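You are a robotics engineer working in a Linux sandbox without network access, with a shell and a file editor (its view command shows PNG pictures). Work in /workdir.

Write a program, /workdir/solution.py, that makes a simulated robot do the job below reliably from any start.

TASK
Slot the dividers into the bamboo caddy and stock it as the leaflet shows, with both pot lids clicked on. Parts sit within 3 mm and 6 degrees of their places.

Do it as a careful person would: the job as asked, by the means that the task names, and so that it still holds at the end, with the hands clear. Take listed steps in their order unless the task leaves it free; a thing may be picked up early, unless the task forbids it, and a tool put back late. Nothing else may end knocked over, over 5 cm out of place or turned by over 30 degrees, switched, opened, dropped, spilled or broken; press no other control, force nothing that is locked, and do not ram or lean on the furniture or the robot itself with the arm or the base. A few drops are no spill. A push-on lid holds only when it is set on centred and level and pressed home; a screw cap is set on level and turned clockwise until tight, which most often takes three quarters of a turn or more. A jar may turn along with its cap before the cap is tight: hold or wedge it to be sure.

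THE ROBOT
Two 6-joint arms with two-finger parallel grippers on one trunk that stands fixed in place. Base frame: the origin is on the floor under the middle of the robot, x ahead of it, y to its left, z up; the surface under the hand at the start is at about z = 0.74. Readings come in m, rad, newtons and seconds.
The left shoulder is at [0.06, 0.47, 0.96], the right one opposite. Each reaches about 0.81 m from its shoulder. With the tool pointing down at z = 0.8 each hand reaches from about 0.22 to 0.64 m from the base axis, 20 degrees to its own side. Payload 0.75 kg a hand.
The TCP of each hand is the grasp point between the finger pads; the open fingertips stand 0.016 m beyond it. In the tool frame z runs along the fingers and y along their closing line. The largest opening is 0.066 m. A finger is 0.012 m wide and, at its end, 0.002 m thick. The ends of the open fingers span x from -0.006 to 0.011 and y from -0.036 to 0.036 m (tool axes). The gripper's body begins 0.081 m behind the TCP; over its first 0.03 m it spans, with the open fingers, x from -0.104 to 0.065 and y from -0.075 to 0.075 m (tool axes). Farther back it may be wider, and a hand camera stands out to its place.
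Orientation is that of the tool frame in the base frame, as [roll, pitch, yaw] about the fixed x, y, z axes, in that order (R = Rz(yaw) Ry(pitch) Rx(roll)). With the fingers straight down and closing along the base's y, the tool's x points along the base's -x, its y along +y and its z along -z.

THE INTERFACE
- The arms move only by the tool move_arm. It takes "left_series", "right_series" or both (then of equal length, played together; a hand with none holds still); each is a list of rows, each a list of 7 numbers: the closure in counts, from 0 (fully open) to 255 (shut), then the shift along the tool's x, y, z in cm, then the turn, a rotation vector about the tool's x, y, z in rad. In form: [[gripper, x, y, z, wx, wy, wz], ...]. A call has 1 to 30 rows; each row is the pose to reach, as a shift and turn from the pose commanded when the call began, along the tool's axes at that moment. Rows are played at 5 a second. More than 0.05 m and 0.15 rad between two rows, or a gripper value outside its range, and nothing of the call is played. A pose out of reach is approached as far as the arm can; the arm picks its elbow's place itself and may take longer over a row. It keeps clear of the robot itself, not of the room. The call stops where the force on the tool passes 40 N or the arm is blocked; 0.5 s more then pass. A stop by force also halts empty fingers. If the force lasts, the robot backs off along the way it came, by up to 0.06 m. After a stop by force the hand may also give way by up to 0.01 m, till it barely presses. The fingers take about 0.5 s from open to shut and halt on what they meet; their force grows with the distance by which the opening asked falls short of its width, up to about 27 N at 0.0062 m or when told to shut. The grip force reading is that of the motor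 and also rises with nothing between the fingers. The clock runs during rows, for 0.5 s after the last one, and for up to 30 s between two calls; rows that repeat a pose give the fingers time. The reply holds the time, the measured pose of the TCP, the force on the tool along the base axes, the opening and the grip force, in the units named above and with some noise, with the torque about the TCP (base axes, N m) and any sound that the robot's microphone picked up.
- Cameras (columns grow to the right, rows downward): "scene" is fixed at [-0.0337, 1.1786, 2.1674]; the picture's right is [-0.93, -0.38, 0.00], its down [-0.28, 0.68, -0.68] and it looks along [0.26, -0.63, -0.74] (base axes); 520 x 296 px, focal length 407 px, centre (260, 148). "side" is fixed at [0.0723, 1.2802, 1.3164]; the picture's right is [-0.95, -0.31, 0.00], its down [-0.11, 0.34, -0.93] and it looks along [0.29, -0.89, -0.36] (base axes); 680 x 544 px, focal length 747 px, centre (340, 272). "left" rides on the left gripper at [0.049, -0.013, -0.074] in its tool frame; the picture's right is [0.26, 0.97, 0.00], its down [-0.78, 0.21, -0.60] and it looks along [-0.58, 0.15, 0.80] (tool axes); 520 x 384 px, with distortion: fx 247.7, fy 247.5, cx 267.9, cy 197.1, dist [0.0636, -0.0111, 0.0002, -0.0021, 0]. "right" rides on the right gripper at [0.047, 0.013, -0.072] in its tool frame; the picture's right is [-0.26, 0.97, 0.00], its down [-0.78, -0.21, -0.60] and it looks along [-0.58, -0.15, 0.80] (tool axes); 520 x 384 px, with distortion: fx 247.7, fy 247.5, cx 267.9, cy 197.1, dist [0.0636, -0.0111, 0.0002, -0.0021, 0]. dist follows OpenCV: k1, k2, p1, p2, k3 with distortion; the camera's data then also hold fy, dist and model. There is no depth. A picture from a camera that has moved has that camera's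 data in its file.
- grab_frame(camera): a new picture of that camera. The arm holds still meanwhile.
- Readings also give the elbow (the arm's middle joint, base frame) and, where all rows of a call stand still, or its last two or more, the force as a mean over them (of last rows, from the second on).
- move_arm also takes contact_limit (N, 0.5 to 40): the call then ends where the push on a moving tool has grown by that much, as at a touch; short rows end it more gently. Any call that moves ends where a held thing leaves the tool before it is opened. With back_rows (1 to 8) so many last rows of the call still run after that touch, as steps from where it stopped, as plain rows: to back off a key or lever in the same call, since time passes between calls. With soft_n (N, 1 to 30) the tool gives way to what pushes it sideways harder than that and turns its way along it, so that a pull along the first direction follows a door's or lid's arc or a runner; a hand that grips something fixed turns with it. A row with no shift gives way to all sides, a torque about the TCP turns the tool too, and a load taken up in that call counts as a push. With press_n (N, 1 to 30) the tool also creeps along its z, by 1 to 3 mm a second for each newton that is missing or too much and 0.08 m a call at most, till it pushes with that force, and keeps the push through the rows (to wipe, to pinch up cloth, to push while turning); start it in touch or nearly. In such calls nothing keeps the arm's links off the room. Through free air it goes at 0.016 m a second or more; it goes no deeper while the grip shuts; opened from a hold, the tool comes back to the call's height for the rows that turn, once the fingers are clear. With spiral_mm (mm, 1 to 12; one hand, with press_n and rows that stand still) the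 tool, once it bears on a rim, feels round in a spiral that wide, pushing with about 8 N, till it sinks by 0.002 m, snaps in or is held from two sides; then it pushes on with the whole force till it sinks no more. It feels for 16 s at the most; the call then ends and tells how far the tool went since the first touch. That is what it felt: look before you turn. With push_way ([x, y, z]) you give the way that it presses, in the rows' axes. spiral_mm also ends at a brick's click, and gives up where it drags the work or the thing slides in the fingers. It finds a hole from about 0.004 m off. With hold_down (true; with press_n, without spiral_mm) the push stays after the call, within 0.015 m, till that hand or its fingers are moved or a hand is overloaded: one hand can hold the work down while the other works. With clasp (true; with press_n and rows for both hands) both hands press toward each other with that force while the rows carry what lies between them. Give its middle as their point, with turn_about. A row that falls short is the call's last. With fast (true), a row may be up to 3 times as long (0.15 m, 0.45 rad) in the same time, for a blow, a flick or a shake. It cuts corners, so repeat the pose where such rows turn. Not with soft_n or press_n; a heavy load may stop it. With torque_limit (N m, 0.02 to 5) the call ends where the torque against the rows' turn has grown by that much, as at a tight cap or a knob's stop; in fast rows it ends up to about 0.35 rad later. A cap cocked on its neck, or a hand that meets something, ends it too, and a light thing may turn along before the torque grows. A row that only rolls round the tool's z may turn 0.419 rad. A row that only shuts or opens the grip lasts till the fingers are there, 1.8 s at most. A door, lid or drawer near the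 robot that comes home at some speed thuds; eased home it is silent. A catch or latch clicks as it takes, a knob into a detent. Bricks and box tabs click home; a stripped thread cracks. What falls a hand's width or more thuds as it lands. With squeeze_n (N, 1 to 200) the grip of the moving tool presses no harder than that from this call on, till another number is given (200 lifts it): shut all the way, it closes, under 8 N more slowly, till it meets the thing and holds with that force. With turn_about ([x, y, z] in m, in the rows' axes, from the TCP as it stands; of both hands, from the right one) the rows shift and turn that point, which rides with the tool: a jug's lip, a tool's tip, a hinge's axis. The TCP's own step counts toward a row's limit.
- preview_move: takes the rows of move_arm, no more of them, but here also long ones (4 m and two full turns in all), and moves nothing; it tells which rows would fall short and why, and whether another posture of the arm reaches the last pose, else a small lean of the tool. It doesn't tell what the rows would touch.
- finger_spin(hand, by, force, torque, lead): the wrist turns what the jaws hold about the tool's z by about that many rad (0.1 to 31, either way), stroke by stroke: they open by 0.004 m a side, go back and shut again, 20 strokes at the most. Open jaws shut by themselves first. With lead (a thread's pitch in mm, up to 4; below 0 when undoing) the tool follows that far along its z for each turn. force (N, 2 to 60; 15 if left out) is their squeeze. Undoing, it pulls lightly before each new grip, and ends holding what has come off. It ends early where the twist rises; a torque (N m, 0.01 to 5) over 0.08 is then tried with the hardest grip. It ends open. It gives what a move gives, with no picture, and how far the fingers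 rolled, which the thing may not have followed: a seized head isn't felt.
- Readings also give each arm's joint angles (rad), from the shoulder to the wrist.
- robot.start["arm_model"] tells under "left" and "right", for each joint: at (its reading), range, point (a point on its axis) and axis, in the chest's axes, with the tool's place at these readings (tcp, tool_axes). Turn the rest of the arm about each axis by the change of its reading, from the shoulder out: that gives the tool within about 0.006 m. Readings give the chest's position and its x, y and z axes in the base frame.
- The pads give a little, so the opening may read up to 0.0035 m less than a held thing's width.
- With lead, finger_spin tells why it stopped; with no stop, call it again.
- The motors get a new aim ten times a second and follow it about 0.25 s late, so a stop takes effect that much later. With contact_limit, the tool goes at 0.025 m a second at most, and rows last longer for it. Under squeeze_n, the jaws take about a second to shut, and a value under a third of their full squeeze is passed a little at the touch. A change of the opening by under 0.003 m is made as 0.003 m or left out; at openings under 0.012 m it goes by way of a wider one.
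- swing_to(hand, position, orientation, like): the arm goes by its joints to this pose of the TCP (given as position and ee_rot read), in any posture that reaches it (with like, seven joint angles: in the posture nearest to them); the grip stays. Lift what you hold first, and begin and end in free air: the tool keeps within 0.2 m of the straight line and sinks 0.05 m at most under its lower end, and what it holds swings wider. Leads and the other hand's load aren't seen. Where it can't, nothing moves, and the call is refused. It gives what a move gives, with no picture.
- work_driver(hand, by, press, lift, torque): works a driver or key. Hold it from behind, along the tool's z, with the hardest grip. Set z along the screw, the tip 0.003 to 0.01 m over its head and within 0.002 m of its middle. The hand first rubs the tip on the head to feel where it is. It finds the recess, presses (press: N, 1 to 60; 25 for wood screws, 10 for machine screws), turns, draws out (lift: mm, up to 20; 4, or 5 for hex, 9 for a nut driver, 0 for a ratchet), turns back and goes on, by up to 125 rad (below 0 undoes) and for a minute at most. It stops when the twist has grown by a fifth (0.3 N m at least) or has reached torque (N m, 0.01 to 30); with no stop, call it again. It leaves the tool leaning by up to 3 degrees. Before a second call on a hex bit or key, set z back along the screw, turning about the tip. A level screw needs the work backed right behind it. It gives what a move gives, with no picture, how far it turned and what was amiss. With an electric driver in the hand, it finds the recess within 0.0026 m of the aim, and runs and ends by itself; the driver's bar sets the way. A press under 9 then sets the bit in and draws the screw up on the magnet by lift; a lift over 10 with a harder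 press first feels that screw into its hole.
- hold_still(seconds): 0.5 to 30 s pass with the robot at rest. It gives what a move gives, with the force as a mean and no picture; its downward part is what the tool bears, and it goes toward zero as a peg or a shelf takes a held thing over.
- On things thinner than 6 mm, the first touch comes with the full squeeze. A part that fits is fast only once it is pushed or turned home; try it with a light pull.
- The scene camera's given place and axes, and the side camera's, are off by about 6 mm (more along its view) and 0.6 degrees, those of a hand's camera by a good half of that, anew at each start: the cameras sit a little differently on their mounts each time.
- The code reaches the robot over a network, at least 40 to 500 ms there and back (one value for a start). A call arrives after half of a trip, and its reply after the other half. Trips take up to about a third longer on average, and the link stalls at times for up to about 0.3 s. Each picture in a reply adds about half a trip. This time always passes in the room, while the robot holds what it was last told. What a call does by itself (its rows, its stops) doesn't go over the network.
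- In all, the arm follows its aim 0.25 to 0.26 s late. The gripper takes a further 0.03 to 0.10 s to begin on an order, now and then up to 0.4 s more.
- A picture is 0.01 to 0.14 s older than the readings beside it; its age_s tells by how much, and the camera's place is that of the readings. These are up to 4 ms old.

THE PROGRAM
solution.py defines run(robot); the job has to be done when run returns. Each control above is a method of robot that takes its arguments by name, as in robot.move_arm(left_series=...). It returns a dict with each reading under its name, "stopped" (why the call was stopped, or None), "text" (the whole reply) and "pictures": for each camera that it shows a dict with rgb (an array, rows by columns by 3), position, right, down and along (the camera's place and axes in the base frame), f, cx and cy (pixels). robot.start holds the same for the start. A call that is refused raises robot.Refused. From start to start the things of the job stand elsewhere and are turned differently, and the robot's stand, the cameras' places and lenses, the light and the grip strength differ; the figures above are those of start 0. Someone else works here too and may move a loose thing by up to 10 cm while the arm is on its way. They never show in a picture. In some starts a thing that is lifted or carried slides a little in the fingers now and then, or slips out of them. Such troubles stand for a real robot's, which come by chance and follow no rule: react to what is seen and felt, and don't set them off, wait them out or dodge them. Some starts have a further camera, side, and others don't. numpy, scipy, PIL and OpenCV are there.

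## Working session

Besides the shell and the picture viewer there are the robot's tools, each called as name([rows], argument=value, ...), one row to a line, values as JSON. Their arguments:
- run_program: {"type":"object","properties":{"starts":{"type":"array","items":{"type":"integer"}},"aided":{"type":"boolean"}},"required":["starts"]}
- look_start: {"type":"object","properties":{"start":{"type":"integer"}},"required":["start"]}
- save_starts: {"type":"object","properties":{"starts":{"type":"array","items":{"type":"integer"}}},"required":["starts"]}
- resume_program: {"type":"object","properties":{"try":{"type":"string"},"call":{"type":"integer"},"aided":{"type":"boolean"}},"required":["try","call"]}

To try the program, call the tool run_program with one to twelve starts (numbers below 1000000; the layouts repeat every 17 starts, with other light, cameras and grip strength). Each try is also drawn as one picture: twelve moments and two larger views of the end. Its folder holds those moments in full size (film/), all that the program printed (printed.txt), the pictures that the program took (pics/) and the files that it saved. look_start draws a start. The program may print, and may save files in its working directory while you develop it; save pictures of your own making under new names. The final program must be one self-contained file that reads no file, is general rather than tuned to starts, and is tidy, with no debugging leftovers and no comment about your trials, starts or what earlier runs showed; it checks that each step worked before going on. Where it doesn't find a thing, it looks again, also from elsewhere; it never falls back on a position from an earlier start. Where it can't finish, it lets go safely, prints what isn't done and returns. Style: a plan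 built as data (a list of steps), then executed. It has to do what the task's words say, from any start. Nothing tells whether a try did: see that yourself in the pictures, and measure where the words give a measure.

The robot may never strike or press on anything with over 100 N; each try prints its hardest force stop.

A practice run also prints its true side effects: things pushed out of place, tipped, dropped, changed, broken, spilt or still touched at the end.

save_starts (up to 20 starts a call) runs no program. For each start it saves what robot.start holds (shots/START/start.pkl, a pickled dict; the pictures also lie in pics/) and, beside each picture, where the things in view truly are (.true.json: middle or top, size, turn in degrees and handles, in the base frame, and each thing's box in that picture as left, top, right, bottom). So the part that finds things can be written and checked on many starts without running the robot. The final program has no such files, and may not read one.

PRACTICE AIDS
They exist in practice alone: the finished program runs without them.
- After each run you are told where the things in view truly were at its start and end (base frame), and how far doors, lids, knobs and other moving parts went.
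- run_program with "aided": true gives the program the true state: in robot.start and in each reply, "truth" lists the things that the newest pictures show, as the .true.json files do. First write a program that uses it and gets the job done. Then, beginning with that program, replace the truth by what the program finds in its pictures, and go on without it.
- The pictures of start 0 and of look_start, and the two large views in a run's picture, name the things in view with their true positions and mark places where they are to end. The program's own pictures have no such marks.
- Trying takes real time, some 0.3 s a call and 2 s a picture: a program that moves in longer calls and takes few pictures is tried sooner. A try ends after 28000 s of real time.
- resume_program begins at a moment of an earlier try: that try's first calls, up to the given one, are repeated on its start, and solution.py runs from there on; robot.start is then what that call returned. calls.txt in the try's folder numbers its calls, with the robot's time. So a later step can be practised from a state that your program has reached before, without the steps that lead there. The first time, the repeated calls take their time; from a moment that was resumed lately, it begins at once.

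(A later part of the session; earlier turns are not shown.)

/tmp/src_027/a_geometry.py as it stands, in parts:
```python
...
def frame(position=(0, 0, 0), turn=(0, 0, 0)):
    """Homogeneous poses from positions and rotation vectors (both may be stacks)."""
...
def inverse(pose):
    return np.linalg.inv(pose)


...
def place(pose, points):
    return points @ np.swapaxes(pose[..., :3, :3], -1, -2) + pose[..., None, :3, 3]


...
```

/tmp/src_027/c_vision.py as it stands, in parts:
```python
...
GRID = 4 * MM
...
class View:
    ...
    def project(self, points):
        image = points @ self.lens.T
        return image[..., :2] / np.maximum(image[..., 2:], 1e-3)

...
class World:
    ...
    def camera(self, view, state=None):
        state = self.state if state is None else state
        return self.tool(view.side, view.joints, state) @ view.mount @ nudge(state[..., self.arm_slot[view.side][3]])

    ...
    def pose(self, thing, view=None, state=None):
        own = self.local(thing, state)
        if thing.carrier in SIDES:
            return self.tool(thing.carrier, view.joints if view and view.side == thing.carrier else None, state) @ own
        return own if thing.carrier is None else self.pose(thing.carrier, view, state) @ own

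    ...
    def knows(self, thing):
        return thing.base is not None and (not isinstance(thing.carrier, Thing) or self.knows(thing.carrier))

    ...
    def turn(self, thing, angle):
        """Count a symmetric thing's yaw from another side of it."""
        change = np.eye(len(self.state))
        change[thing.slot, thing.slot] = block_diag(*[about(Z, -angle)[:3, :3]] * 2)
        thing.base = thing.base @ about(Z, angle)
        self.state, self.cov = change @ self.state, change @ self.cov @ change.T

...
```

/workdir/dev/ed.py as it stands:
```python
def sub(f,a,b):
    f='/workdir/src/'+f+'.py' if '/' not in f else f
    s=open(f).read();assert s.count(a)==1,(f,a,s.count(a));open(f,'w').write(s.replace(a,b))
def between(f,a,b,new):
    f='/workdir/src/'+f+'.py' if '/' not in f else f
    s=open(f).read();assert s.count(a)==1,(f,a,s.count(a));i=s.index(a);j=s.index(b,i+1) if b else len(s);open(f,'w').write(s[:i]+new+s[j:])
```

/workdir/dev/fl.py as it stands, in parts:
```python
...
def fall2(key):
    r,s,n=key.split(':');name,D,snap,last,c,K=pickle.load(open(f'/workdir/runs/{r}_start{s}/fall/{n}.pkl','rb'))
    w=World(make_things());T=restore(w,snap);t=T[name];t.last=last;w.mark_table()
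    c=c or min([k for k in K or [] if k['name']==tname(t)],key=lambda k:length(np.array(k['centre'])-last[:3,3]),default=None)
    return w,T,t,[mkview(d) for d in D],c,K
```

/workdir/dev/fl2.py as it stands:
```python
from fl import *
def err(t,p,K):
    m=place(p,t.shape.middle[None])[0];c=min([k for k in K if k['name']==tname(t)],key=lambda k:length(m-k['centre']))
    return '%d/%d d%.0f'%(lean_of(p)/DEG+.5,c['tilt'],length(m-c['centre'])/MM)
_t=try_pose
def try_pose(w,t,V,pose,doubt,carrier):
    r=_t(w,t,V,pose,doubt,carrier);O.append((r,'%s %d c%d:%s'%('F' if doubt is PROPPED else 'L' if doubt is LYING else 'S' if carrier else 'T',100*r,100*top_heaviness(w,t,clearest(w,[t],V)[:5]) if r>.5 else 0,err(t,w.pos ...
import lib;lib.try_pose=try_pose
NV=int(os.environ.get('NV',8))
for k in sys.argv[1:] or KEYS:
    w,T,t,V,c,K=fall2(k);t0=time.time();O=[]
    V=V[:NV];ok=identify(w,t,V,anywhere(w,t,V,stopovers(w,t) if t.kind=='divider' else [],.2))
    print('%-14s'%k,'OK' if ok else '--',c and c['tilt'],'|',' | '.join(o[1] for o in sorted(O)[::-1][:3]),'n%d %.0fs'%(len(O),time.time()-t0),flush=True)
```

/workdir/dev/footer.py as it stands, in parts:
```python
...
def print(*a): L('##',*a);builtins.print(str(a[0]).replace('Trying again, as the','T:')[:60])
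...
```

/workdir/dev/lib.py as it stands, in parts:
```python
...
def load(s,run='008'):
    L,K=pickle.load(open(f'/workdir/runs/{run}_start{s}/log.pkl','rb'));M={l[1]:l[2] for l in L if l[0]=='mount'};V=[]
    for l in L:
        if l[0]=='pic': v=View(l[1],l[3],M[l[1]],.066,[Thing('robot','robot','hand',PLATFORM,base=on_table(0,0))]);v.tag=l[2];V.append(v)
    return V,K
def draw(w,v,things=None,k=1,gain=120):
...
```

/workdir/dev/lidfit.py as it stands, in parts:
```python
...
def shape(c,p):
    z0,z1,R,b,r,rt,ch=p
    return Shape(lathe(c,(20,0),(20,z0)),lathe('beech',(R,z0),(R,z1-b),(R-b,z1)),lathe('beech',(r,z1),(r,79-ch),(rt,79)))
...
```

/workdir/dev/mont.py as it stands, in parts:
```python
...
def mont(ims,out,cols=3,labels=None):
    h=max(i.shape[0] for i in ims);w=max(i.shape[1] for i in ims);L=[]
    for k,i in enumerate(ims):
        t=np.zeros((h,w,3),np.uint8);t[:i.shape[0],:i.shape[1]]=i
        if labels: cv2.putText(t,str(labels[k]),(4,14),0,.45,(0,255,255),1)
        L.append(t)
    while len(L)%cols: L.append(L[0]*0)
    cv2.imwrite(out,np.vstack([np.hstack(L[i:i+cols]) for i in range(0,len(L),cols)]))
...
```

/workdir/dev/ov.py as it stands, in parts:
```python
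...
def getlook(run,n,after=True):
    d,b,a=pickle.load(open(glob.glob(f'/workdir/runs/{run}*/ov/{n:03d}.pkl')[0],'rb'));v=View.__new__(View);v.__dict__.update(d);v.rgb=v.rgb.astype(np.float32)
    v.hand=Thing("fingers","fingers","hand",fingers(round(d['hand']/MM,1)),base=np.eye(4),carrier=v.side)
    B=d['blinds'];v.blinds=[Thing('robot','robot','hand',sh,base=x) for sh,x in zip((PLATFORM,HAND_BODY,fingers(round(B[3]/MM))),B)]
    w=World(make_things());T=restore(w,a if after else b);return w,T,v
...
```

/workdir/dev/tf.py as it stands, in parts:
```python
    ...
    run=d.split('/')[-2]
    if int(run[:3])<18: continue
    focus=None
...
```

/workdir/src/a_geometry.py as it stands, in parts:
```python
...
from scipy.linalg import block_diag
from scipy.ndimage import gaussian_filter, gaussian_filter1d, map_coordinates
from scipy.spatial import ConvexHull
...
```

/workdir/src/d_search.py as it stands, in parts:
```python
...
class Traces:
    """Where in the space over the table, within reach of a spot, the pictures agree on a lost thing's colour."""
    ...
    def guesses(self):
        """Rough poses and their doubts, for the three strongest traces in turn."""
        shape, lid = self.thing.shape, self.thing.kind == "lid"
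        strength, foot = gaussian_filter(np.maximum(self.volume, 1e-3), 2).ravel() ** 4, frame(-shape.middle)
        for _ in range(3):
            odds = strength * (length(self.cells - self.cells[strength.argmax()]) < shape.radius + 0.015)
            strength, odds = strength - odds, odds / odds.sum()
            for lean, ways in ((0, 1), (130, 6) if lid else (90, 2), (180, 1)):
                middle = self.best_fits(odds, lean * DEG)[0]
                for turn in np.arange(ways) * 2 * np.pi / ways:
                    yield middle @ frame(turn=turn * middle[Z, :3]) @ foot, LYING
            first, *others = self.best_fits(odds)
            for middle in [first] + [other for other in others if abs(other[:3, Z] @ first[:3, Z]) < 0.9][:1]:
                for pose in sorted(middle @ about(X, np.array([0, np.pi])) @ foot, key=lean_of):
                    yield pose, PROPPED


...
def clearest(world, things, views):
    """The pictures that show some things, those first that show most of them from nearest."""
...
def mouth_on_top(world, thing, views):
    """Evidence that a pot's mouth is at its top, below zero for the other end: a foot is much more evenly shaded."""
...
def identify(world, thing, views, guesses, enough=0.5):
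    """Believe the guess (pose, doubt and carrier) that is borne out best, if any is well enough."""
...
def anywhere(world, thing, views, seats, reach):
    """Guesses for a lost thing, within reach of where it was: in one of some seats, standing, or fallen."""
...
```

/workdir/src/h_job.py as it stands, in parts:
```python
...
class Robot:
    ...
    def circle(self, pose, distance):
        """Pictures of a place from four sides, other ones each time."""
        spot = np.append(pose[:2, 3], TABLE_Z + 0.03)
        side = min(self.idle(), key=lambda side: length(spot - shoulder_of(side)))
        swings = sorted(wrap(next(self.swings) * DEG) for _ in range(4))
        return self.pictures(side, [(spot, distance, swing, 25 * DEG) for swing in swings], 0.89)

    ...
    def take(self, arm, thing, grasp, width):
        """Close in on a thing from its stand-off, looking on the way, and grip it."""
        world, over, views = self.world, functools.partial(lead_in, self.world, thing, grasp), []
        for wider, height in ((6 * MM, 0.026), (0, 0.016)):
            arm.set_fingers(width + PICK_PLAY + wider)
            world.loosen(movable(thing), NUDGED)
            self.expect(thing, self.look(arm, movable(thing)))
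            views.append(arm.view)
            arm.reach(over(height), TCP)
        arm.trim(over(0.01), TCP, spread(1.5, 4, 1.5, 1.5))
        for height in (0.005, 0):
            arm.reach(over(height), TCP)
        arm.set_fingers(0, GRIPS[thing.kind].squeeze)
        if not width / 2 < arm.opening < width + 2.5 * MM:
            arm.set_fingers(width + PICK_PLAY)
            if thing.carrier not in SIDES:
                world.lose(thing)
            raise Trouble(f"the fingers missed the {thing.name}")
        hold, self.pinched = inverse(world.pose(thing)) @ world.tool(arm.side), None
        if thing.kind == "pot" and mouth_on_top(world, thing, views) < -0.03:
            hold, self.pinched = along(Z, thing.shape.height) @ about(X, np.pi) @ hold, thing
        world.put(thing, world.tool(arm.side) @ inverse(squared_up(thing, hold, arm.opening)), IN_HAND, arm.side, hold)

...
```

```bash
cd /workdir && for s in 3 9 2; do echo == $s; grep -E "^(PICK|PLACE|HANDOVER|SEARCH|##)|GAP|guess|found" runs/028_start$s/log.txt | cut -c1-110 | head -48; done; sed -n '/^SEARCH pad/,/^PICK lid/p' runs/028_start3/log.txt | grep -E "look|PICK|HAND|PLACE" | cut -c1-170
```

```text
== 3
    guess shampoo T 77 lean 0 [385.6 -198.1 785.0]
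    guess shampoo T 50 lean 0 [381.2 -214.0 785.0]
    guess conditioner T 84 lean 0 [323.8 -342.6 784.9]
    guess conditioner T 71 lean 0 [320.3 -356.9 784.9]
    guess showergel T 94 lean 0 [567.5 -217.7 785.0]
    guess lotion T 93 lean 0 [446.0 -290.5 784.9]
    guess showercapbox T 92 lean 0 [362.0 -100.2 770.0]
    guess bathcubebox T 95 lean 0 [471.7 -204.8 770.0]
    guess swabpot T 86 lean 0 [477.4 374.9 769.1]
    guess padpot T 82 lean 0 [551.5 197.9 769.0]
    guess longrest T 91 lean 0 [308.4 20.2 748.1]
    guess shortrest T 86 lean 0 [342.8 246.2 748.1]
    guess shortrest T 49 lean 0 [346.9 219.8 748.0]
    guess shortrest T 47 lean 0 [337.6 273.6 748.0]
    guess shortrest T 55 lean 0 [303.4 241.3 748.1]
    guess lid1 T 79 lean 0 [390.1 47.1 754.0]
    guess lid1 T 96 lean 0 [628.8 298.5 754.0]
    guess lid2 T 80 lean 0 [390.2 46.9 754.0]
PICK swab pot left tilt 0 v [0.0 0.0 60.0] call 58 t 118.6
SEARCH swab pot call 75
    guess swabpot L 77 lean 88 [521.1 327.6 758.7]
    guess swabpot L 90 lean 90 [520.9 327.6 759.1]
  found [523.1 298.7 759.5] call 84
PICK swab pot left tilt 90 ^ [-0.0 -8.0 13.5] call 84 t 204.3
HANDOVER swab pot call 97
HANDOVER swab pot call 121
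PLACE swab pot None [460.0 160.0 740.0] call 148
PICK swab pot left tilt 12 v [-2.2 0.6 61.6] call 167 t 402.8
PLACE swab pot None [370.0 -10.0 740.0] call 180
PICK swab pot right tilt 22 ^ [1.1 -3.9 61.1] call 194 t 456.3
PLACE swab pot caddy [-76.5 -25.5 8.0] call 209
PICK pad pot left tilt 12 ^ [-2.1 0.0 60.9] call 238 t 535.7
SEARCH pad pot call 260
    guess padpot T 35 lean 0 [505.5 318.0 769.0]
    guess padpot L 34 lean 0 [507.4 332.9 765.8]
    guess padpot L 62 lean 91 [499.0 333.6 759.4]
    guess padpot L 78 lean 88 [499.0 333.2 759.3]
    guess padpot L 36 lean 178 [506.0 333.7 768.2]
    guess padpot F 68 lean 89 [498.7 333.0 759.2]
    guess padpot F 57 lean 89 [498.6 333.1 758.7]
    guess padpot L 36 lean 0 [507.2 333.3 766.3]
    guess padpot L 62 lean 91 [499.0 333.6 759.4]
    guess padpot L 78 lean 88 [499.0 333.2 759.3]
    guess padpot L 34 lean 178 [504.6 332.2 768.0]
  found [490.2 360.9 758.8] call 270
PICK pad pot left tilt 90 ^ [-0.0 -8.0 28.5] call 270 t 617.3
HANDOVER pad pot call 281
    GAP right 14 at 0 of 1
== 9
    guess shampoo T 83 lean 0 [386.9 -122.7 785.0]
    guess shampoo T 32 lean 0 [383.6 -143.2 785.0]
    guess shampoo T 38 lean 0 [383.7 -95.6 785.0]
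    guess conditioner T 94 lean 0 [280.3 -209.1 785.0]
    guess showergel T 91 lean 0 [326.0 -297.7 785.0]
    guess lotion T 93 lean 0 [541.7 206.1 785.0]
    guess showercapbox T 99 lean 0 [278.0 -15.8 770.0]
    guess bathcubebox T 99 lean 0 [488.6 -181.5 770.0]
    guess swabpot T 88 lean 0 [488.8 486.3 769.0]
    guess padpot T 79 lean 0 [273.8 565.0 769.0]
    guess padpot T 39 lean 0 [275.4 533.3 769.0]
    guess longrest T 86 lean 0 [226.1 131.7 748.0]
    guess longrest T 59 lean 0 [228.1 106.8 748.0]
    guess longrest T 52 lean 0 [224.7 156.2 748.0]
    guess longrest T 42 lean 0 [264.7 381.4 748.0]
    guess shortrest T 91 lean 0 [304.1 360.8 748.0]
    guess lid1 T 94 lean 0 [514.6 341.8 754.0]
    guess lid2 T 87 lean 0 [317.5 492.1 754.0]
PICK swab pot left tilt 0 v [0.0 0.0 60.0] call 58 t 130.9
## Trying again, as the swab pot isn't where it was.
SEARCH swab pot call 66
    guess swabpot T 99 lean 0 [537.1 411.1 769.1]
  found [537.1 411.1 740.0] call 76
PICK swab pot left tilt 0 v [0.0 0.0 60.0] call 76 t 197.3
PLACE swab pot caddy [-76.5 -25.5 8.0] call 87
PICK pad pot left tilt 0 v [0.0 0.0 60.0] call 105 t 256.0
SEARCH pad pot call 126
    guess padpot L 39 lean 1 [456.3 462.8 768.7]
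    guess padpot L 68 lean 90 [452.9 462.8 760.5]
    guess padpot L 83 lean 89 [452.8 463.0 759.8]
    guess padpot L 35 lean 177 [455.6 463.2 767.8]
    guess padpot F 79 lean 88 [452.8 462.8 760.2]
    guess padpot F 64 lean 89 [452.4 462.7 759.1]
    guess padpot F 34 lean 21 [453.7 455.9 771.7]
    guess padpot F 38 lean 162 [453.5 457.1 771.4]
    guess padpot L 37 lean 0 [455.7 461.6 768.4]
    guess padpot L 68 lean 91 [452.8 463.0 760.4]
    guess padpot L 83 lean 89 [453.0 462.9 761.2]
    guess padpot L 39 lean 177 [456.0 463.7 768.4]
    guess padpot F 34 lean 5 [454.9 463.4 767.8]
    guess padpot F 37 lean 161 [461.8 458.1 770.3]
  found [452.6 491.9 760.9] call 134
PICK pad pot left tilt 90 ^ [-0.0 -8.0 28.5] call 134 t 332.3
HANDOVER pad pot call 145
    GAP right 10 at 0 of 1
    GAP right 7 at 0 of 1
    GAP right 4 at 0 of 1
    GAP left 9 at 0 of 10
== 2
    guess shampoo T 80 lean 0 [202.3 -177.4 785.0]
    guess conditioner T 95 lean 0 [474.2 -242.2 785.0]
    guess showergel T 83 lean 0 [320.4 -431.0 785.0]
    guess lotion T 98 lean 0 [275.0 -240.8 785.0]
    guess showercapbox T 93 lean 0 [503.0 -111.3 770.0]
    guess bathcubebox T 97 lean 0 [348.8 -210.8 770.0]
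    guess swabpot T 72 lean 0 [507.4 365.9 769.0]
    guess padpot T 79 lean 0 [335.3 406.1 769.0]
    guess longrest T 87 lean 0 [211.5 -31.9 748.0]
    guess longrest T 53 lean 0 [209.4 -4.6 748.0]
    guess longrest T 56 lean 0 [213.2 -60.2 748.0]
    guess longrest T 49 lean 0 [215.1 -86.0 748.0]
    guess shortrest T 87 lean 0 [278.0 156.4 748.0]
    guess shortrest T 53 lean 0 [270.4 130.5 748.0]
    guess shortrest T 53 lean 0 [284.8 178.9 748.0]
    guess shortrest T 63 lean 0 [239.7 167.3 748.0]
    guess lid1 T 94 lean 0 [508.3 84.0 754.0]
    guess lid2 T 99 lean 0 [414.4 203.6 754.0]
PICK swab pot left tilt 37 ^ [1.8 6.8 60.4] call 57 t 117.5
SEARCH swab pot call 74
    guess swabpot L 82 lean 90 [283.1 291.9 759.1]
    guess swabpot L 81 lean 89 [283.2 292.2 759.7]
    guess swabpot F 81 lean 89 [283.3 292.3 759.9]
    guess swabpot F 75 lean 91 [283.2 292.3 759.4]
    guess swabpot L 82 lean 90 [283.1 291.9 759.1]
    guess swabpot L 83 lean 87 [283.3 292.4 760.0]
  found [263.7 271.0 758.9] call 83
PICK swab pot left tilt 90 ^ [2.1 -7.7 13.5] call 83 t 200.4
HANDOVER swab pot call 95
HANDOVER swab pot call 119
PLACE swab pot caddy [-76.5 -25.5 8.0] call 142
PICK pad pot left tilt 30 ^ [1.5 5.5 60.9] call 169 t 400.8
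SEARCH pad pot call 189
    guess padpot T 32 lean 0 [270.9 335.2 769.0]
    guess padpot T 38 lean 0 [291.5 325.3 769.0]
    guess padpot T 35 lean 0 [292.9 326.4 769.0]
    guess padpot L 30 lean 89 [455.4 628.7 759.1]
## Trying again, as the pad pot isn't found.
SEARCH pad pot call 250
    guess padpot L 35 lean 90 [195.6 433.1 759.0]
    guess padpot L 31 lean 88 [195.5 360.3 760.2]
    guess padpot L 35 lean 90 [192.8 515.6 759.2]
    guess padpot L 32 lean 88 [194.1 475.3 757.9]
    guess padpot L 30 lean 88 [194.3 415.5 758.8]
## Trying again, as the pad pot isn't found.
SEARCH pad pot call 315
    guess padpot T 32 lean 0 [272.0 352.0 769.0]
## Trying again, as the pad pot isn't found.
PICK pad pot left tilt 90 ^ [-0.0 -8.0 28.5] call 270 t 617.3
  look 37 l padpot=86 | err [-9.0 3.5 -0.7] tilt 90 z [-7.0 47.0]
  look 38 l padpot=79 | err [-9.3 3.3 -0.6] tilt 90 z [-7.0 47.0]
HANDOVER pad pot call 281
  look 39 l padpot=82 hand [-0.3 -0.9 -0.1 0.5] | err [-9.1 3.4 -0.9] tilt 90 z [10.0 65.0]
  look 40 r padpot=79 hand [1.4 -0.0 2.1 -1.4] | err [-6.6 0.1 1.8] tilt 138 z [223.0 300.0]
  look 41 l padpot=75 hand [-0.3 -0.5 -0.2 0.3] | err [-5.5 0.8 1.1] tilt 138 z [223.0 300.0]
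  look 42 r padpot=76 hand [-0.1 -0.6 -0.1 0.1] | err [-5.7 0.8 1.0] tilt 138 z [223.0 300.0]
  look 43 r padpot=76 hand [0.5 -0.9 -0.1 -0.2] | err [-6.1 1.2 0.9] tilt 138 z [223.0 300.0]
  HANDED call 306
PLACE pad pot None [320.0 -160.0 740.0] call 306
  look 44 r padpot=64 | rel [-1.6 2.0 22.7 0.1 -1.2 -0.8] hand [1.1 -0.2 0.2 -1.0] | err [-6.4 -0.5 -1.3] tilt 180 z [24.0 82.0]
  look 45 l padpot=69 | rel [-2.1 2.0 22.7 0.1 -1.0 -0.7] hand [0.7 -0.1 0.3 -0.8] | err [-5.9 -0.5 -1.3] tilt 180 z [24.0 82.0]
  look 46 l padpot=81 | rel [-2.2 2.2 -1.2 0.5 1.4 0.0] hand [-1.5 -0.1 0.0 0.8] | err [-4.1 -0.3 -1.1] tilt 180 z [0.0 58.0]
  look 47 r padpot=76 | rel [-1.1 2.5 -0.2 0.0 -0.0 0.0] | err [-4.6 -0.6 -0.1] tilt 180 z [0.0 58.0]
  look 48 l padpot=83 | rel [-1.1 2.2 -0.3 0.0 0.0 0.0] | err [-4.5 -0.4 -0.3] tilt 180 z [0.0 58.0]
PICK pad pot left tilt 44 v [9.0 -5.2 61.8] call 321 t 743.5
  look 49 l padpot=81 | err [-4.7 0.1 -0.5] tilt 180 z [0.0 58.0]
  look 50 l padpot=75 | err [-3.9 -1.1 -0.7] tilt 180 z [0.0 58.0]
PLACE pad pot caddy [76.5 -25.5 8.0] call 335
  look 51 l padpot=77 | rel [1.5 -1.0 58.3 0.1 -1.5 0.5] hand [2.6 -0.5 1.5 -1.3] | err [-6.0 3.3 -0.2] tilt 178 z [65.0 125.0]
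  look 52 r padpot=89 | rel [1.1 -0.9 58.4 0.1 -1.4 0.4] hand [2.7 -0.6 1.7 -1.2] | err [-6.2 3.5 -0.0] tilt 178 z [65.0 125.0]
  look 53 r padpot=66 | rel [1.7 -0.9 25.9 -0.3 -0.3 0.3] hand [3.1 -0.9 1.8 -1.0] | err [-7.7 3.2 0.5] tilt 179 z [33.0 92.0]
  look 54 r padpot=50 | rel [-0.2 -1.1 3.3 -0.7 0.3 -0.1] hand [3.5 -1.1 0.8 -1.2] | err [-7.6 3.6 -1.2] tilt 179 z [11.0 70.0]
  look 55 l padpot=49 | rel [1.1 1.4 -0.0 -0.0 -0.0 -0.1] | err [-7.4 2.5 -0.4] tilt 180 z [8.0 66.0]
  look 56 r padpot=61 | rel [0.7 1.5 -0.2 -0.0 -0.0 -0.1] | err [-8.0 2.2 -0.6] tilt 180 z [8.0 66.0]
PICK lid 2 right tilt 22 ^ [-3.0 -3.0 31.6] call 358 t 813.0
```

```bash
cd /workdir/dev && sed -i 's/int(run\[:3\])<18/int(run[:3])<20/' tf.py && python tf.py && cat > th.py <<'EOF'
from fl import *
R=pickle.load(open('/tmp/tf.pkl','rb'));O=[]
for r in R:
    if 'pot' in r[2] and r[0]>'028' and r[5][1]>.25:
        w,T,v=getlook(r[0],r[1]);O.append((mouth_on_top(w,T[r[2]],[v]),r[0],r[1],r[2],int(r[4]),np.array(r[5]),r[6]))
for o in O: print('%.3f'%o[0],*o[1:-1])
mont([cv2.resize(np.clip(o[-1][...,::-1]*150,0,255).astype(np.uint8),None,fx=3,fy=3) for o in O],'/workdir/pics/a.png',12,['%s %d'%(o[1][9:],o[2]) for o in O])
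EOF
python th.py | grep "pad pot"
```

```text
400
0.139 028_start2 21 pad pot 0 [  1.     0.99   0.15 233.5  179.79 218.3  169.68 182.49 134.76]
0.172 028_start2 22 pad pot 0 [  1.     1.     0.11 250.29 184.68 252.07 200.53 214.28 159.23]
-0.069 028_start2 26 pad pot 103 [ 1.    1.    0.22 17.46  7.21 10.69  6.78 10.26  6.51]
-0.063 028_start2 28 pad pot 104 [ 1.    0.98  0.16 27.36 13.93 15.79 11.11 12.99  9.37]
-0.025 028_start2 29 pad pot 104 [ 1.    0.96  0.12 68.15 42.68 51.48 35.67 41.77 28.71]
0.057 028_start2 31 pad pot 2 [  1.     0.91   0.21 152.18 119.53 129.57 101.24 118.47  94.47]
0.117 028_start2 33 pad pot 0 [  1.     0.89   0.15 217.23 179.53 187.74 146.85 167.85 128.15]
0.095 028_start2 34 pad pot 0 [  1.     0.82   0.11 179.39 135.33 160.32 114.76 154.02 116.49]
0.147 028_start3 35 pad pot 0 [  1.     0.98   0.15 244.92 184.42 225.9  187.8  199.48 156.32]
0.141 028_start3 36 pad pot 0 [  1.     0.96   0.11 235.56 178.62 217.82 188.78 202.94 177.46]
-0.060 028_start3 40 pad pot 97 [ 1.    0.98  0.22 26.22 16.52 18.27 13.06 14.37  9.88]
-0.029 028_start3 42 pad pot 96 [ 1.    0.95  0.16 60.05 31.05 47.26 25.33 37.21 19.27]
0.033 028_start3 43 pad pot 96 [  1.     0.9    0.12 128.44  40.   104.92  47.27  74.51  58.01]
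-0.034 028_start3 49 pad pot 179 [ 1.    0.56  0.14 17.97  9.15 11.58  7.09  8.83  5.68]
0.002 028_start3 50 pad pot 179 [ 1.    0.46  0.1  44.88 28.77 39.04 27.   33.92 23.92]
-0.049 028_start3 311 pad pot 179 [ 1.    0.71  0.15 28.2   8.21  7.49  5.01  6.62  4.35]
-0.040 028_start3 312 pad pot 179 [ 1.    0.65  0.11 43.57 12.53 11.7   8.03 10.1   7.45]
0.117 028_start3 314 pad pot 0 [  1.     0.94   0.22 216.51 179.17 192.09 158.82 142.13 112.14]
0.132 028_start3 316 pad pot 0 [  1.     0.89   0.15 225.72 182.61 203.65 166.32 167.91 135.23]
0.127 028_start3 317 pad pot 0 [  1.     0.83   0.11 215.   153.31 194.12 148.76 166.44 135.53]
0.151 028_start3 323 pad pot 0 [  1.     0.72   0.15 222.98 174.14 208.3  165.67 199.57 161.16]
0.137 028_start3 324 pad pot 0 [  1.     0.66   0.11 190.95 132.8  189.37 157.6  184.32 150.58]
0.114 028_start5 16 pad pot 0 [  1.     0.94   0.15 232.91 198.28 188.71 155.91 138.4   97.39]
0.125 028_start5 17 pad pot 0 [  1.     0.88   0.11 218.37 180.09 195.33 170.9  173.   141.49]
0.141 028_start9 11 pad pot 0 [  1.     0.95   0.16 262.36 207.27 216.54 167.15 141.64 104.25]
0.140 028_start9 12 pad pot 0 [  1.     0.9    0.12 244.9  202.95 211.79 178.15 165.   127.94]
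-0.072 028_start9 16 pad pot 123 [ 1.    0.97  0.23 10.36  5.    6.29  4.    5.53  3.65]
-0.043 028_start9 18 pad pot 124 [ 1.    0.99  0.17 41.02 34.09 35.94 29.82 30.85 25.22]
-0.023 028_start9 19 pad pot 124 [ 1.    1.    0.13 68.07 47.23 56.7  38.15 46.16 30.37]
0.084 028_start9 21 pad pot 0 [  1.     0.87   0.22 170.4  143.24 153.78 128.94 136.93 107.93]
0.090 028_start9 23 pad pot 0 [  1.     0.81   0.16 172.17 144.64 155.44 123.1  143.84 112.2 ]
0.078 028_start9 24 pad pot 0 [  1.     0.72   0.12 149.42 108.09 135.31  98.62 129.92 100.97]
```

View /workdir/pics/a.png

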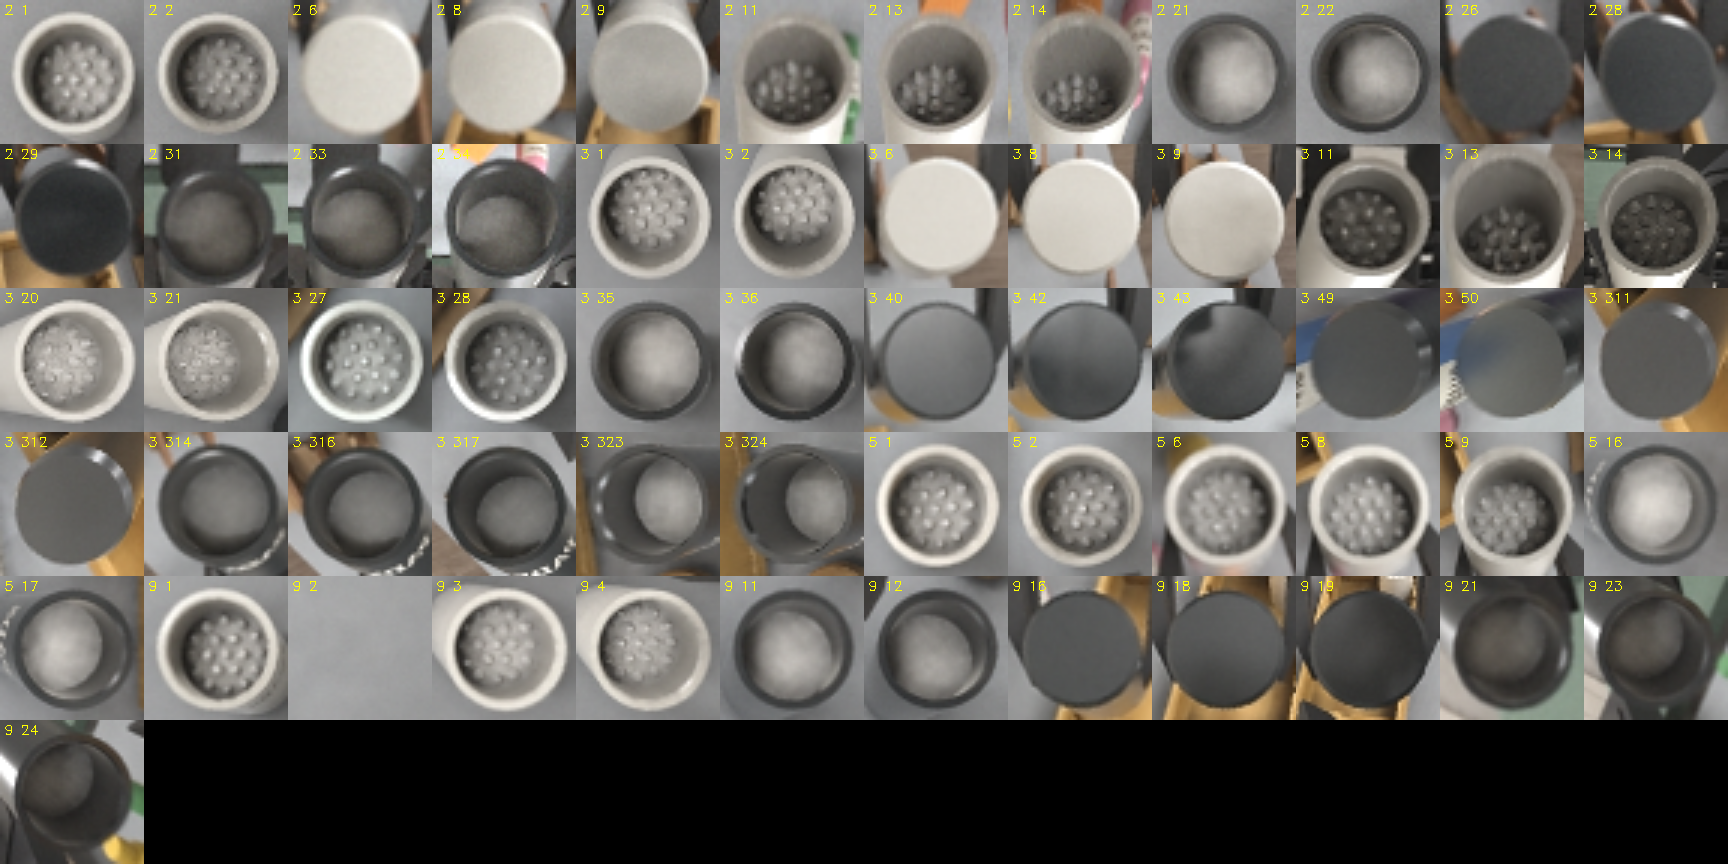

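```bash
cd /workdir/dev && python - <<'EOF'
from ed import *
sub('h_job','''        if thing.kind == "pot" and mouth_on_top(world, thing, views) < -0.03:''','''        if thing.kind == "pot" and min(mouth_on_top(world, thing, [view]) for view in views) < -0.01:''')
EOF
ls ../runs/028_start{2,5}/fall; cat > ti.py <<'EOF'
from fl import *
ims=[];N=[]
for k in ['028:5:3','028:2:3']:
    w,T,t,V,c,K=fall2(k);print(k,t.name,c and c['centre'],t.last[:3,3],len(V))
    C=np.array(c['centre'])+(-.003,0,0)
    for v in V[:8]:
        p=np.clip(v.project(place(inverse(w.camera(v)),C[None]))[0].astype(int),0,(520,384))
        im=np.clip(v.rgb[...,::-1]*130,0,255).astype(np.uint8).copy()
        ims.append(cv2.resize(np.pad(im,((200,200),(200,200),(0,0)))[p[1]+120:p[1]+280,p[0]+120:p[0]+280],None,fx=1.45,fy=1.45,interpolation=cv2.INTER_CUBIC));N.append(k)
    tr=Traces(w,t,V,t.last[:3,3],.2);print(tr.volume.shape,tr.low,(C-tr.low)/GRID)
    for z in range(2,18,2):
        im=np.clip(128+400*tr.volume[:,:,z],0,255).astype(np.uint8);im=cv2.resize(cv2.cvtColor(im,cv2.COLOR_GRAY2BGR),None,fx=2.3,fy=2.3);q=(C-tr.low)/GRID*2.3;cv2.circle(im,(int(q[1]),int(q[0])),22,(0,0,255),1)
        ims.append(np.pad(im,((0,232-im.shape[0]),(0,232-im.shape[1]),(0,0))));N.append(z)
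mont(ims,'/workdir/pics/a.png',8,N)
EOF
python ti.py
```

```text
../runs/028_start2/fall:
1.pkl
10.pkl
11.pkl
12.pkl
13.pkl
14.pkl
15.pkl
2.pkl
3.pkl
4.pkl
5.pkl
6.pkl
7.pkl
8.pkl
9.pkl

../runs/028_start5/fall:
1.pkl
10.pkl
11.pkl
12.pkl
13.pkl
14.pkl
15.pkl
16.pkl
17.pkl
18.pkl
19.pkl
2.pkl
20.pkl
21.pkl
22.pkl
23.pkl
24.pkl
25.pkl
26.pkl
27.pkl
28.pkl
29.pkl
3.pkl
30.pkl
31.pkl
32.pkl
33.pkl
4.pkl
5.pkl
6.pkl
7.pkl
8.pkl
9.pkl
028:5:3 pad pot [0.275, 0.163, 0.76] [0.27 0.21 0.76] 8
(80, 100, 37) [0.15 0.01 0.73] [30.5  37.73  7.  ]
028:2:3 pad pot [0.274, 0.334, 0.76] [0.3  0.37 0.76] 8
(87, 100, 37) [0.15 0.17 0.73] [30.25 41.79  7.  ]
```

View /workdir/pics/a.png

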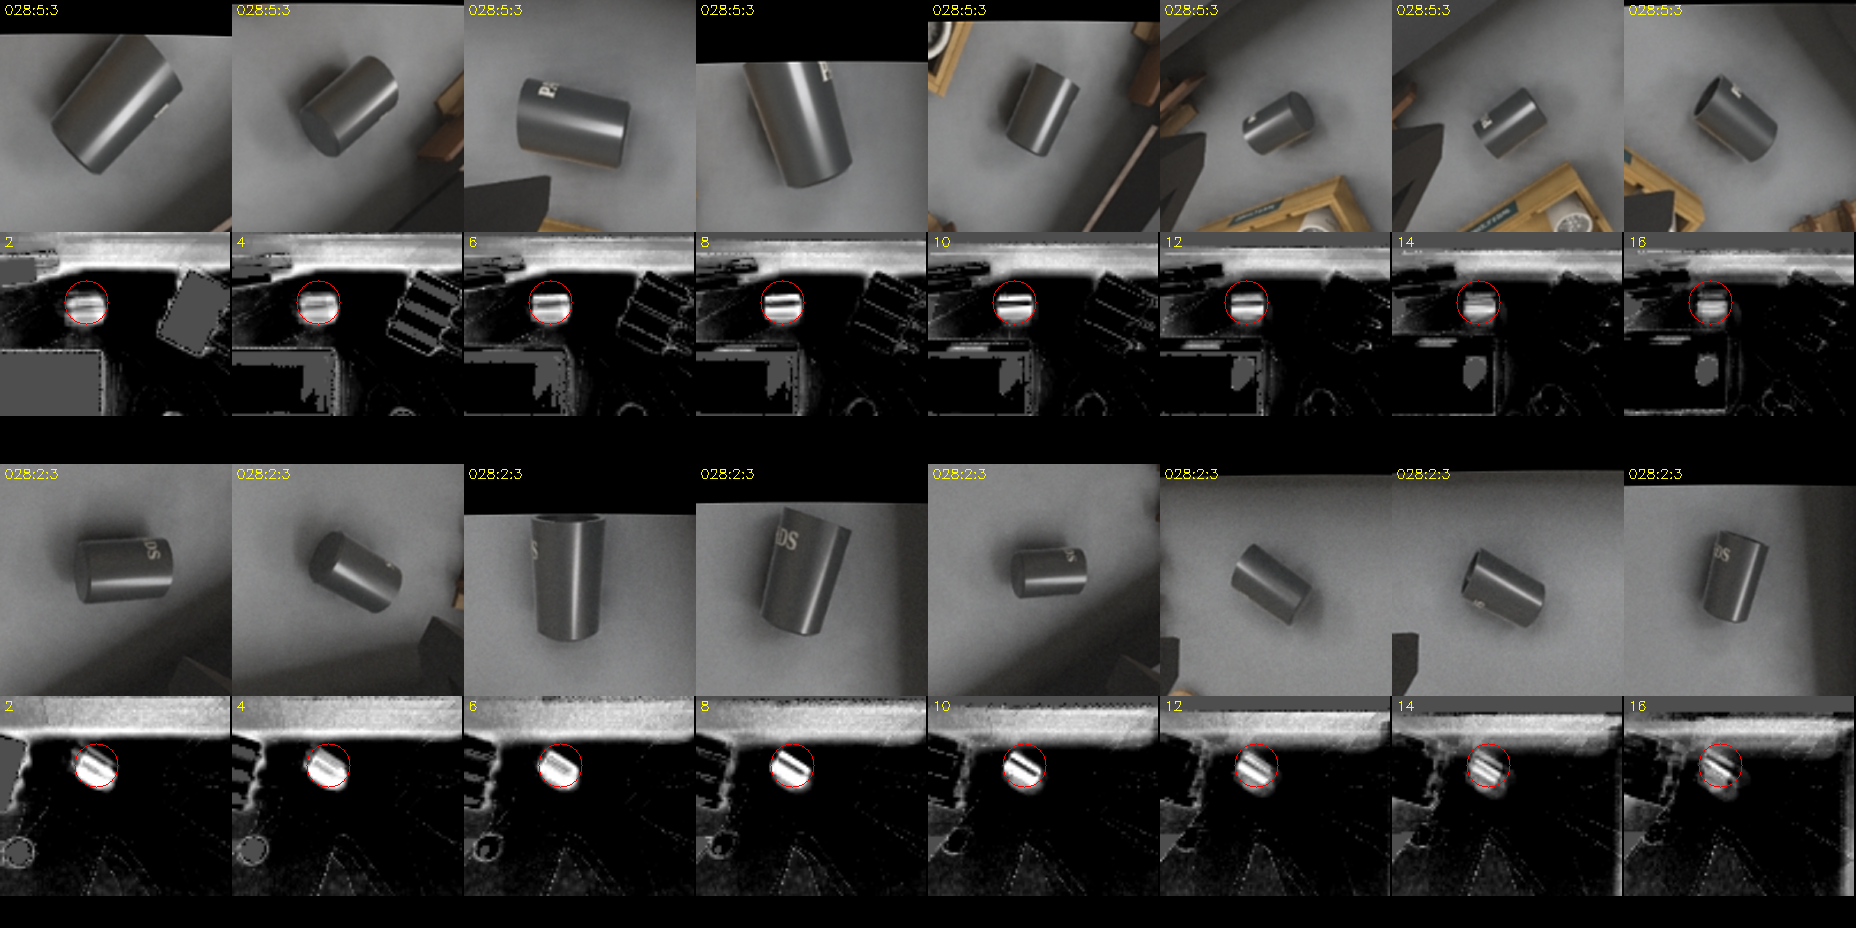

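```bash
cd /workdir/dev && KS=$(python - <<'EOF'
import glob,pickle
o=[]
for f in sorted(glob.glob('/workdir/runs/02[2-8]*/fall/*.pkl')):
    r=f.split('/')[-3];n=f.split('/')[-1][:-4]
    if r[:3]=='028' and n.isdigit() and int(n)>3 and int(n) not in (6,10): continue
    o.append('%s:%s:%s'%(r[:3],r[9:],n))
print(*o)
EOF
); echo $KS > /tmp/ks.txt; (OMP_NUM_THREADS=1 OPENBLAS_NUM_THREADS=1 python fl2.py $KS > /tmp/before.txt 2>&1 &) ; sleep 8; python - <<'EOF'
from ed import *
sub('d_search','''        """Rough poses and their doubts, for the three strongest traces in turn."""''','''        """Rough poses and their doubts, for the three strongest traces in turn; long ones are shadows."""''')
sub('d_search','''        strength, foot = gaussian_filter(np.maximum(self.volume, 1e-3), 2).ravel() ** 4, frame(-shape.middle)
''','''        short = white_tophat(gaussian_filter(np.maximum(self.volume, 0), 2), (1, int(3 * shape.radius / GRID), 1))
        strength, foot = np.maximum(short.ravel(), 1e-3) ** 4, frame(-shape.middle)
''')
sub('a_geometry','gaussian_filter1d, map_coordinates','gaussian_filter1d, map_coordinates, white_tophat')
EOF
OMP_NUM_THREADS=1 OPENBLAS_NUM_THREADS=1 timeout 560 python fl2.py $KS > /tmp/after.txt 2>&1; wc -l /tmp/before.txt /tmp/after.txt; echo $KS | wc -w
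```

```text
   67 /tmp/before.txt
   67 /tmp/after.txt
  134 total
67
```

```bash
cd /workdir/dev && paste <(cut -d'|' -f1,2 /tmp/before.txt | cut -c1-60) <(cut -d'|' -f1,2 /tmp/after.txt | awk '{$1="";print}' | cut -c1-45) | column -t -s$'\t'
```

```text
bash: column: command not found
```

```bash
cd /workdir/dev && paste <(cut -d'|' -f1,2 /tmp/before.txt | tr -s ' ' | sed 's/ c-*[0-9]*:/ /' | cut -c1-60) <(cut -d'|' -f1,2 /tmp/after.txt | sed 's/ c-*[0-9]*:/ /'| awk '{$1="";$3="";print}' | cut -c1-45)
```

```text
022:2:lid1 OK 0 | T 99 0/0 d8 n1 1s	 OK  | T 99 0/0 d8 n1 1s
022:2:lid2 OK 0 | T 94 0/0 d6 n1 1s	 OK  | T 94 0/0 d6 n1 1s
022:2:longd -- 102 | L 41 90/102 d4 	 --  | T 37 0/102 d179
022:2:padpot OK 0 | T 79 0/0 d7 	 OK  | T 79 0/0 d7
022:2:shampoo OK 91 | L 69 90/91 d5 	 OK  | L 69 90/91 d5
022:2:shortd1 OK 118 | F 85 118/118 d6 	 OK  | F 85 119/118 d5
022:2:shortd3 OK 0 | F 80 117/117 d6 	 OK  | L 93 0/0 d5
022:2:showercapbox OK 0 | T 96 0/0 d7 n1 1s	 OK  | T 96 0/0 d7 n1 1s
022:2:showergel OK 91 | L 88 91/91 d6 	 OK  | L 88 91/91 d6
022:2:swabpot OK 0 | T 98 0/0 d7 n1 1s	 OK  | T 98 0/0 d7 n1 1s
022:5:bathcubebox OK 0 | T 95 0/0 d2 n1 1s	 OK  | T 95 0/0 d2 n1 1s
022:5:lid1 OK 0 | T 93 0/0 d4 n1 0s	 OK  | T 93 0/0 d4 n1 1s
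022:5:lid2 OK 0 | T 96 0/0 d3 n1 0s	 OK  | T 96 0/0 d3 n1 0s
022:5:longd OK 0 | T 98 0/0 d2 	 OK  | T 98 0/0 d2
022:5:padpot OK 0 | T 68 0/0 d3 	 OK  | L 72 1/0 d254
022:5:shampoo OK 91 | L 91 91/91 d1 	 OK  | L 91 91/91 d1
022:5:shortd1 OK 0 | L 95 3/0 d4 	 OK  | L 96 3/0 d4
022:5:shortd3 OK 0 | L 91 1/0 d5 	 OK  | F 89 1/0 d4
022:5:showercapbox OK 0 | T 93 0/0 d2 n1 1s	 OK  | T 93 0/0 d2 n1 1s
022:5:showergel OK 91 | L 93 90/91 d3 	 OK  | L 93 90/91 d3
022:5:swabpot OK 0 | T 99 0/0 d3 n1 1s	 OK  | T 99 0/0 d3 n1 1s
022:9:lid1 OK 130 | L 86 128/130 d4 	 OK  | L 86 128/130 d4
022:9:lid2 OK 130 | L 81 132/130 d4 	 OK  | F 80 133/130 d4
022:9:longd OK 0 | L 92 1/0 d5 	 OK  | L 92 1/0 d5
022:9:padpot OK 0 | T 78 0/0 d4 	 OK  | T 78 0/0 d4
022:9:shampoo OK 91 | L 90 90/91 d1 	 OK  | L 90 90/91 d1
022:9:shortd1 OK 0 | S 91 0/0 d3 n1 0s	 OK  | S 91 0/0 d3 n1 0s
022:9:shortd3 OK 0 | S 97 0/0 d3 	 OK  | S 97 0/0 d3
022:9:showercapbox OK 42 | F 92 42/42 d3 	 OK  | F 92 42/42 d3
022:9:swabpot OK 90 | L 88 90/90 d5 	 OK  | L 88 90/90 d5
023:2:1 OK 90 | L 95 90/90 d10 	 OK  | L 95 90/90 d10
023:2:2 OK 90 | L 95 91/90 d6 	 OK  | L 95 91/90 d6
023:2:3 OK 91 | L 95 89/91 d8 	 OK  | L 95 89/91 d8
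023:2:4 OK 90 | L 94 92/90 d8 	 OK  | L 94 92/90 d8
023:2:5 OK 90 | L 95 91/90 d7 	 OK  | L 95 91/90 d7
023:2:6 OK 180 | L 89 178/180 d7 	 OK  | L 89 178/180 d7
023:2:7 OK 180 | L 92 179/180 d7 	 OK  | L 92 179/180 d7
023:5:1 OK 90 | L 95 89/90 d4 	 OK  | L 95 89/90 d4
023:5:2 OK 90 | L 96 92/90 d1 	 OK  | L 96 92/90 d1
023:5:3 OK 91 | L 87 92/91 d1 	 OK  | L 87 92/91 d1
023:5:4 OK 90 | L 96 90/90 d2 	 OK  | L 96 89/90 d2
023:5:5 OK 90 | L 97 88/90 d1 	 OK  | L 97 88/90 d1
023:5:6 OK 180 | L 89 176/180 d2 	 OK  | L 89 176/180 d2
024:14:1 OK 0 | L 86 2/0 d5 	 OK  | L 86 2/0 d5
024:41:1 OK 0 | T 76 0/0 d5 	 OK  | T 76 0/0 d5
024:42:1 OK 0 | T 97 0/0 d5 n1 0s	 OK  | T 97 0/0 d5 n1 0s
027:54:1 OK 0 | T 93 0/0 d8 n1 0s	 OK  | T 93 0/0 d8 n1 0s
027:57:1 OK 0 | L 90 2/0 d5 	 OK  | L 90 2/0 d5
027:64:1 OK 91 | F 89 93/91 d3 	 OK  | F 89 93/91 d3
027:71:1 -- 0 | L 32 3/0 d44 	 --  | L 49 0/0 d153
027:71:2 -- 0 | L 22 0/0 d49 	 --  | L 21 0/0 d49
027:71:3 -- 0 | L 22 0/0 d49 	 --  | L 21 0/0 d49
027:71:4 OK 90 | L 79 91/90 d9 	 OK  | L 79 91/90 d9
028:2:1 OK 90 | L 91 89/90 d5 	 OK  | L 93 89/90 d6
028:2:10 -- 90 | L 30 90/90 d77 	 --  | L 28 90/90 d218
028:2:2 -- 90 | T 29 0/90 d22 	 --  | L 31 91/90 d109
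028:2:3 -- 90 | T 39 0/90 d21 	 --  | T 39 0/90 d21
028:2:6 -- 90 | T 40 0/90 d181 	 OK  | L 66 88/90 d194
028:3:1 OK 90 | L 92 91/90 d10 	 OK  | L 92 92/90 d10
028:3:2 OK 90 | L 78 90/90 d10 	 OK  | L 75 92/90 d9
028:5:1 OK 90 | L 96 88/90 d2 	 OK  | L 96 88/90 d2
028:5:10 -- 90 | L 33 90/90 d81 	 OK  | L 82 90/90 d3
028:5:2 -- 90 | L 32 90/90 d108 	 --  | L 29 90/90 d103
028:5:3 -- 90 | L 35 90/90 d90 	 OK  | L 84 91/90 d3
028:5:6 -- 90 | L 35 87/90 d104 	 OK  | F 84 92/90 d4
028:9:1 OK 0 | T 99 0/0 d4 n1 0s	 OK  | T 99 0/0 d4 n1 0s
028:9:2 OK 90 | L 84 91/90 d4 	 OK  | L 84 91/90 d4
```

```bash
cd /workdir/dev && cat > ti.py <<'EOF'
from fl import *
ims=[];N=[]
for k in sys.argv[1:]:
    w,T,t,V,c,K=fall2(k);V=V[:8];print(k,t.name,c and c['centre'],t.last[:3,3],len(V),[x.name for x in w.things if not w.knows(x)])
    C=np.array(c['centre'])+(-.003,0,0)
    tr=Traces(w,t,V,t.last[:3,3],.2);S=gaussian_filter(np.maximum(tr.volume, 0), 2)
    for A in (S,white_tophat(S, (1, int(3 * t.shape.radius / GRID), 1))):
        im=np.clip(800*A.max(2),0,255).astype(np.uint8);im=cv2.resize(cv2.cvtColor(im,cv2.COLOR_GRAY2BGR),None,fx=2.3,fy=2.3);q=(C-tr.low)/GRID*2.3;cv2.circle(im,(int(q[1]),int(q[0])),22,(0,0,255),1)
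        ims.append(np.pad(im,((0,232-im.shape[0]),(0,232-im.shape[1]),(0,0))));N.append(k)
    if identify(w,t,V,anywhere(w,t,V,[],.2)): C=place(w.pose(t),t.shape.middle[None])[0];print(C);V=clearest(w,[t],V)[:2]
    for v in V[-2:]:
        p=np.clip(v.project(place(inverse(w.camera(v)),C[None]))[0].astype(int),0,(520,384))
        im=draw(w,v,None,1,130)
        ims.append(cv2.resize(np.pad(im,((200,200),(200,200),(0,0)))[p[1]+120:p[1]+280,p[0]+120:p[0]+280],None,fx=1.45,fy=1.45,interpolation=cv2.INTER_CUBIC));N.append('')
mont(ims,'/workdir/pics/a.png',8,N)
EOF
python ti.py 022:5:padpot 028:2:2 028:2:3 028:2:6 028:2:10 028:5:2
```

```text
022:5:padpot pad pot [0.281, 0.13, 0.769] [0.37 0.11 0.84] 8 ['long divider', 'short divider 1', 'short divider 3', 'shampoo', 'shower gel', 'shower cap box', 'bath cube box', 'swab pot', 'pad pot']
[0.53 0.15 0.77]
028:2:2 pad pot [0.274, 0.334, 0.76] [0.3  0.37 0.76] 4 ['pad pot']
028:2:3 pad pot [0.274, 0.334, 0.76] [0.3  0.37 0.76] 8 ['pad pot']
028:2:6 pad pot [0.274, 0.334, 0.76] [0.3  0.37 0.76] 4 ['pad pot']
[0.2  0.51 0.76]
028:2:10 pad pot [0.274, 0.334, 0.76] [0.3  0.37 0.76] 4 ['pad pot']
028:5:2 pad pot [0.275, 0.163, 0.76] [0.27 0.21 0.76] 4 ['pad pot']
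```

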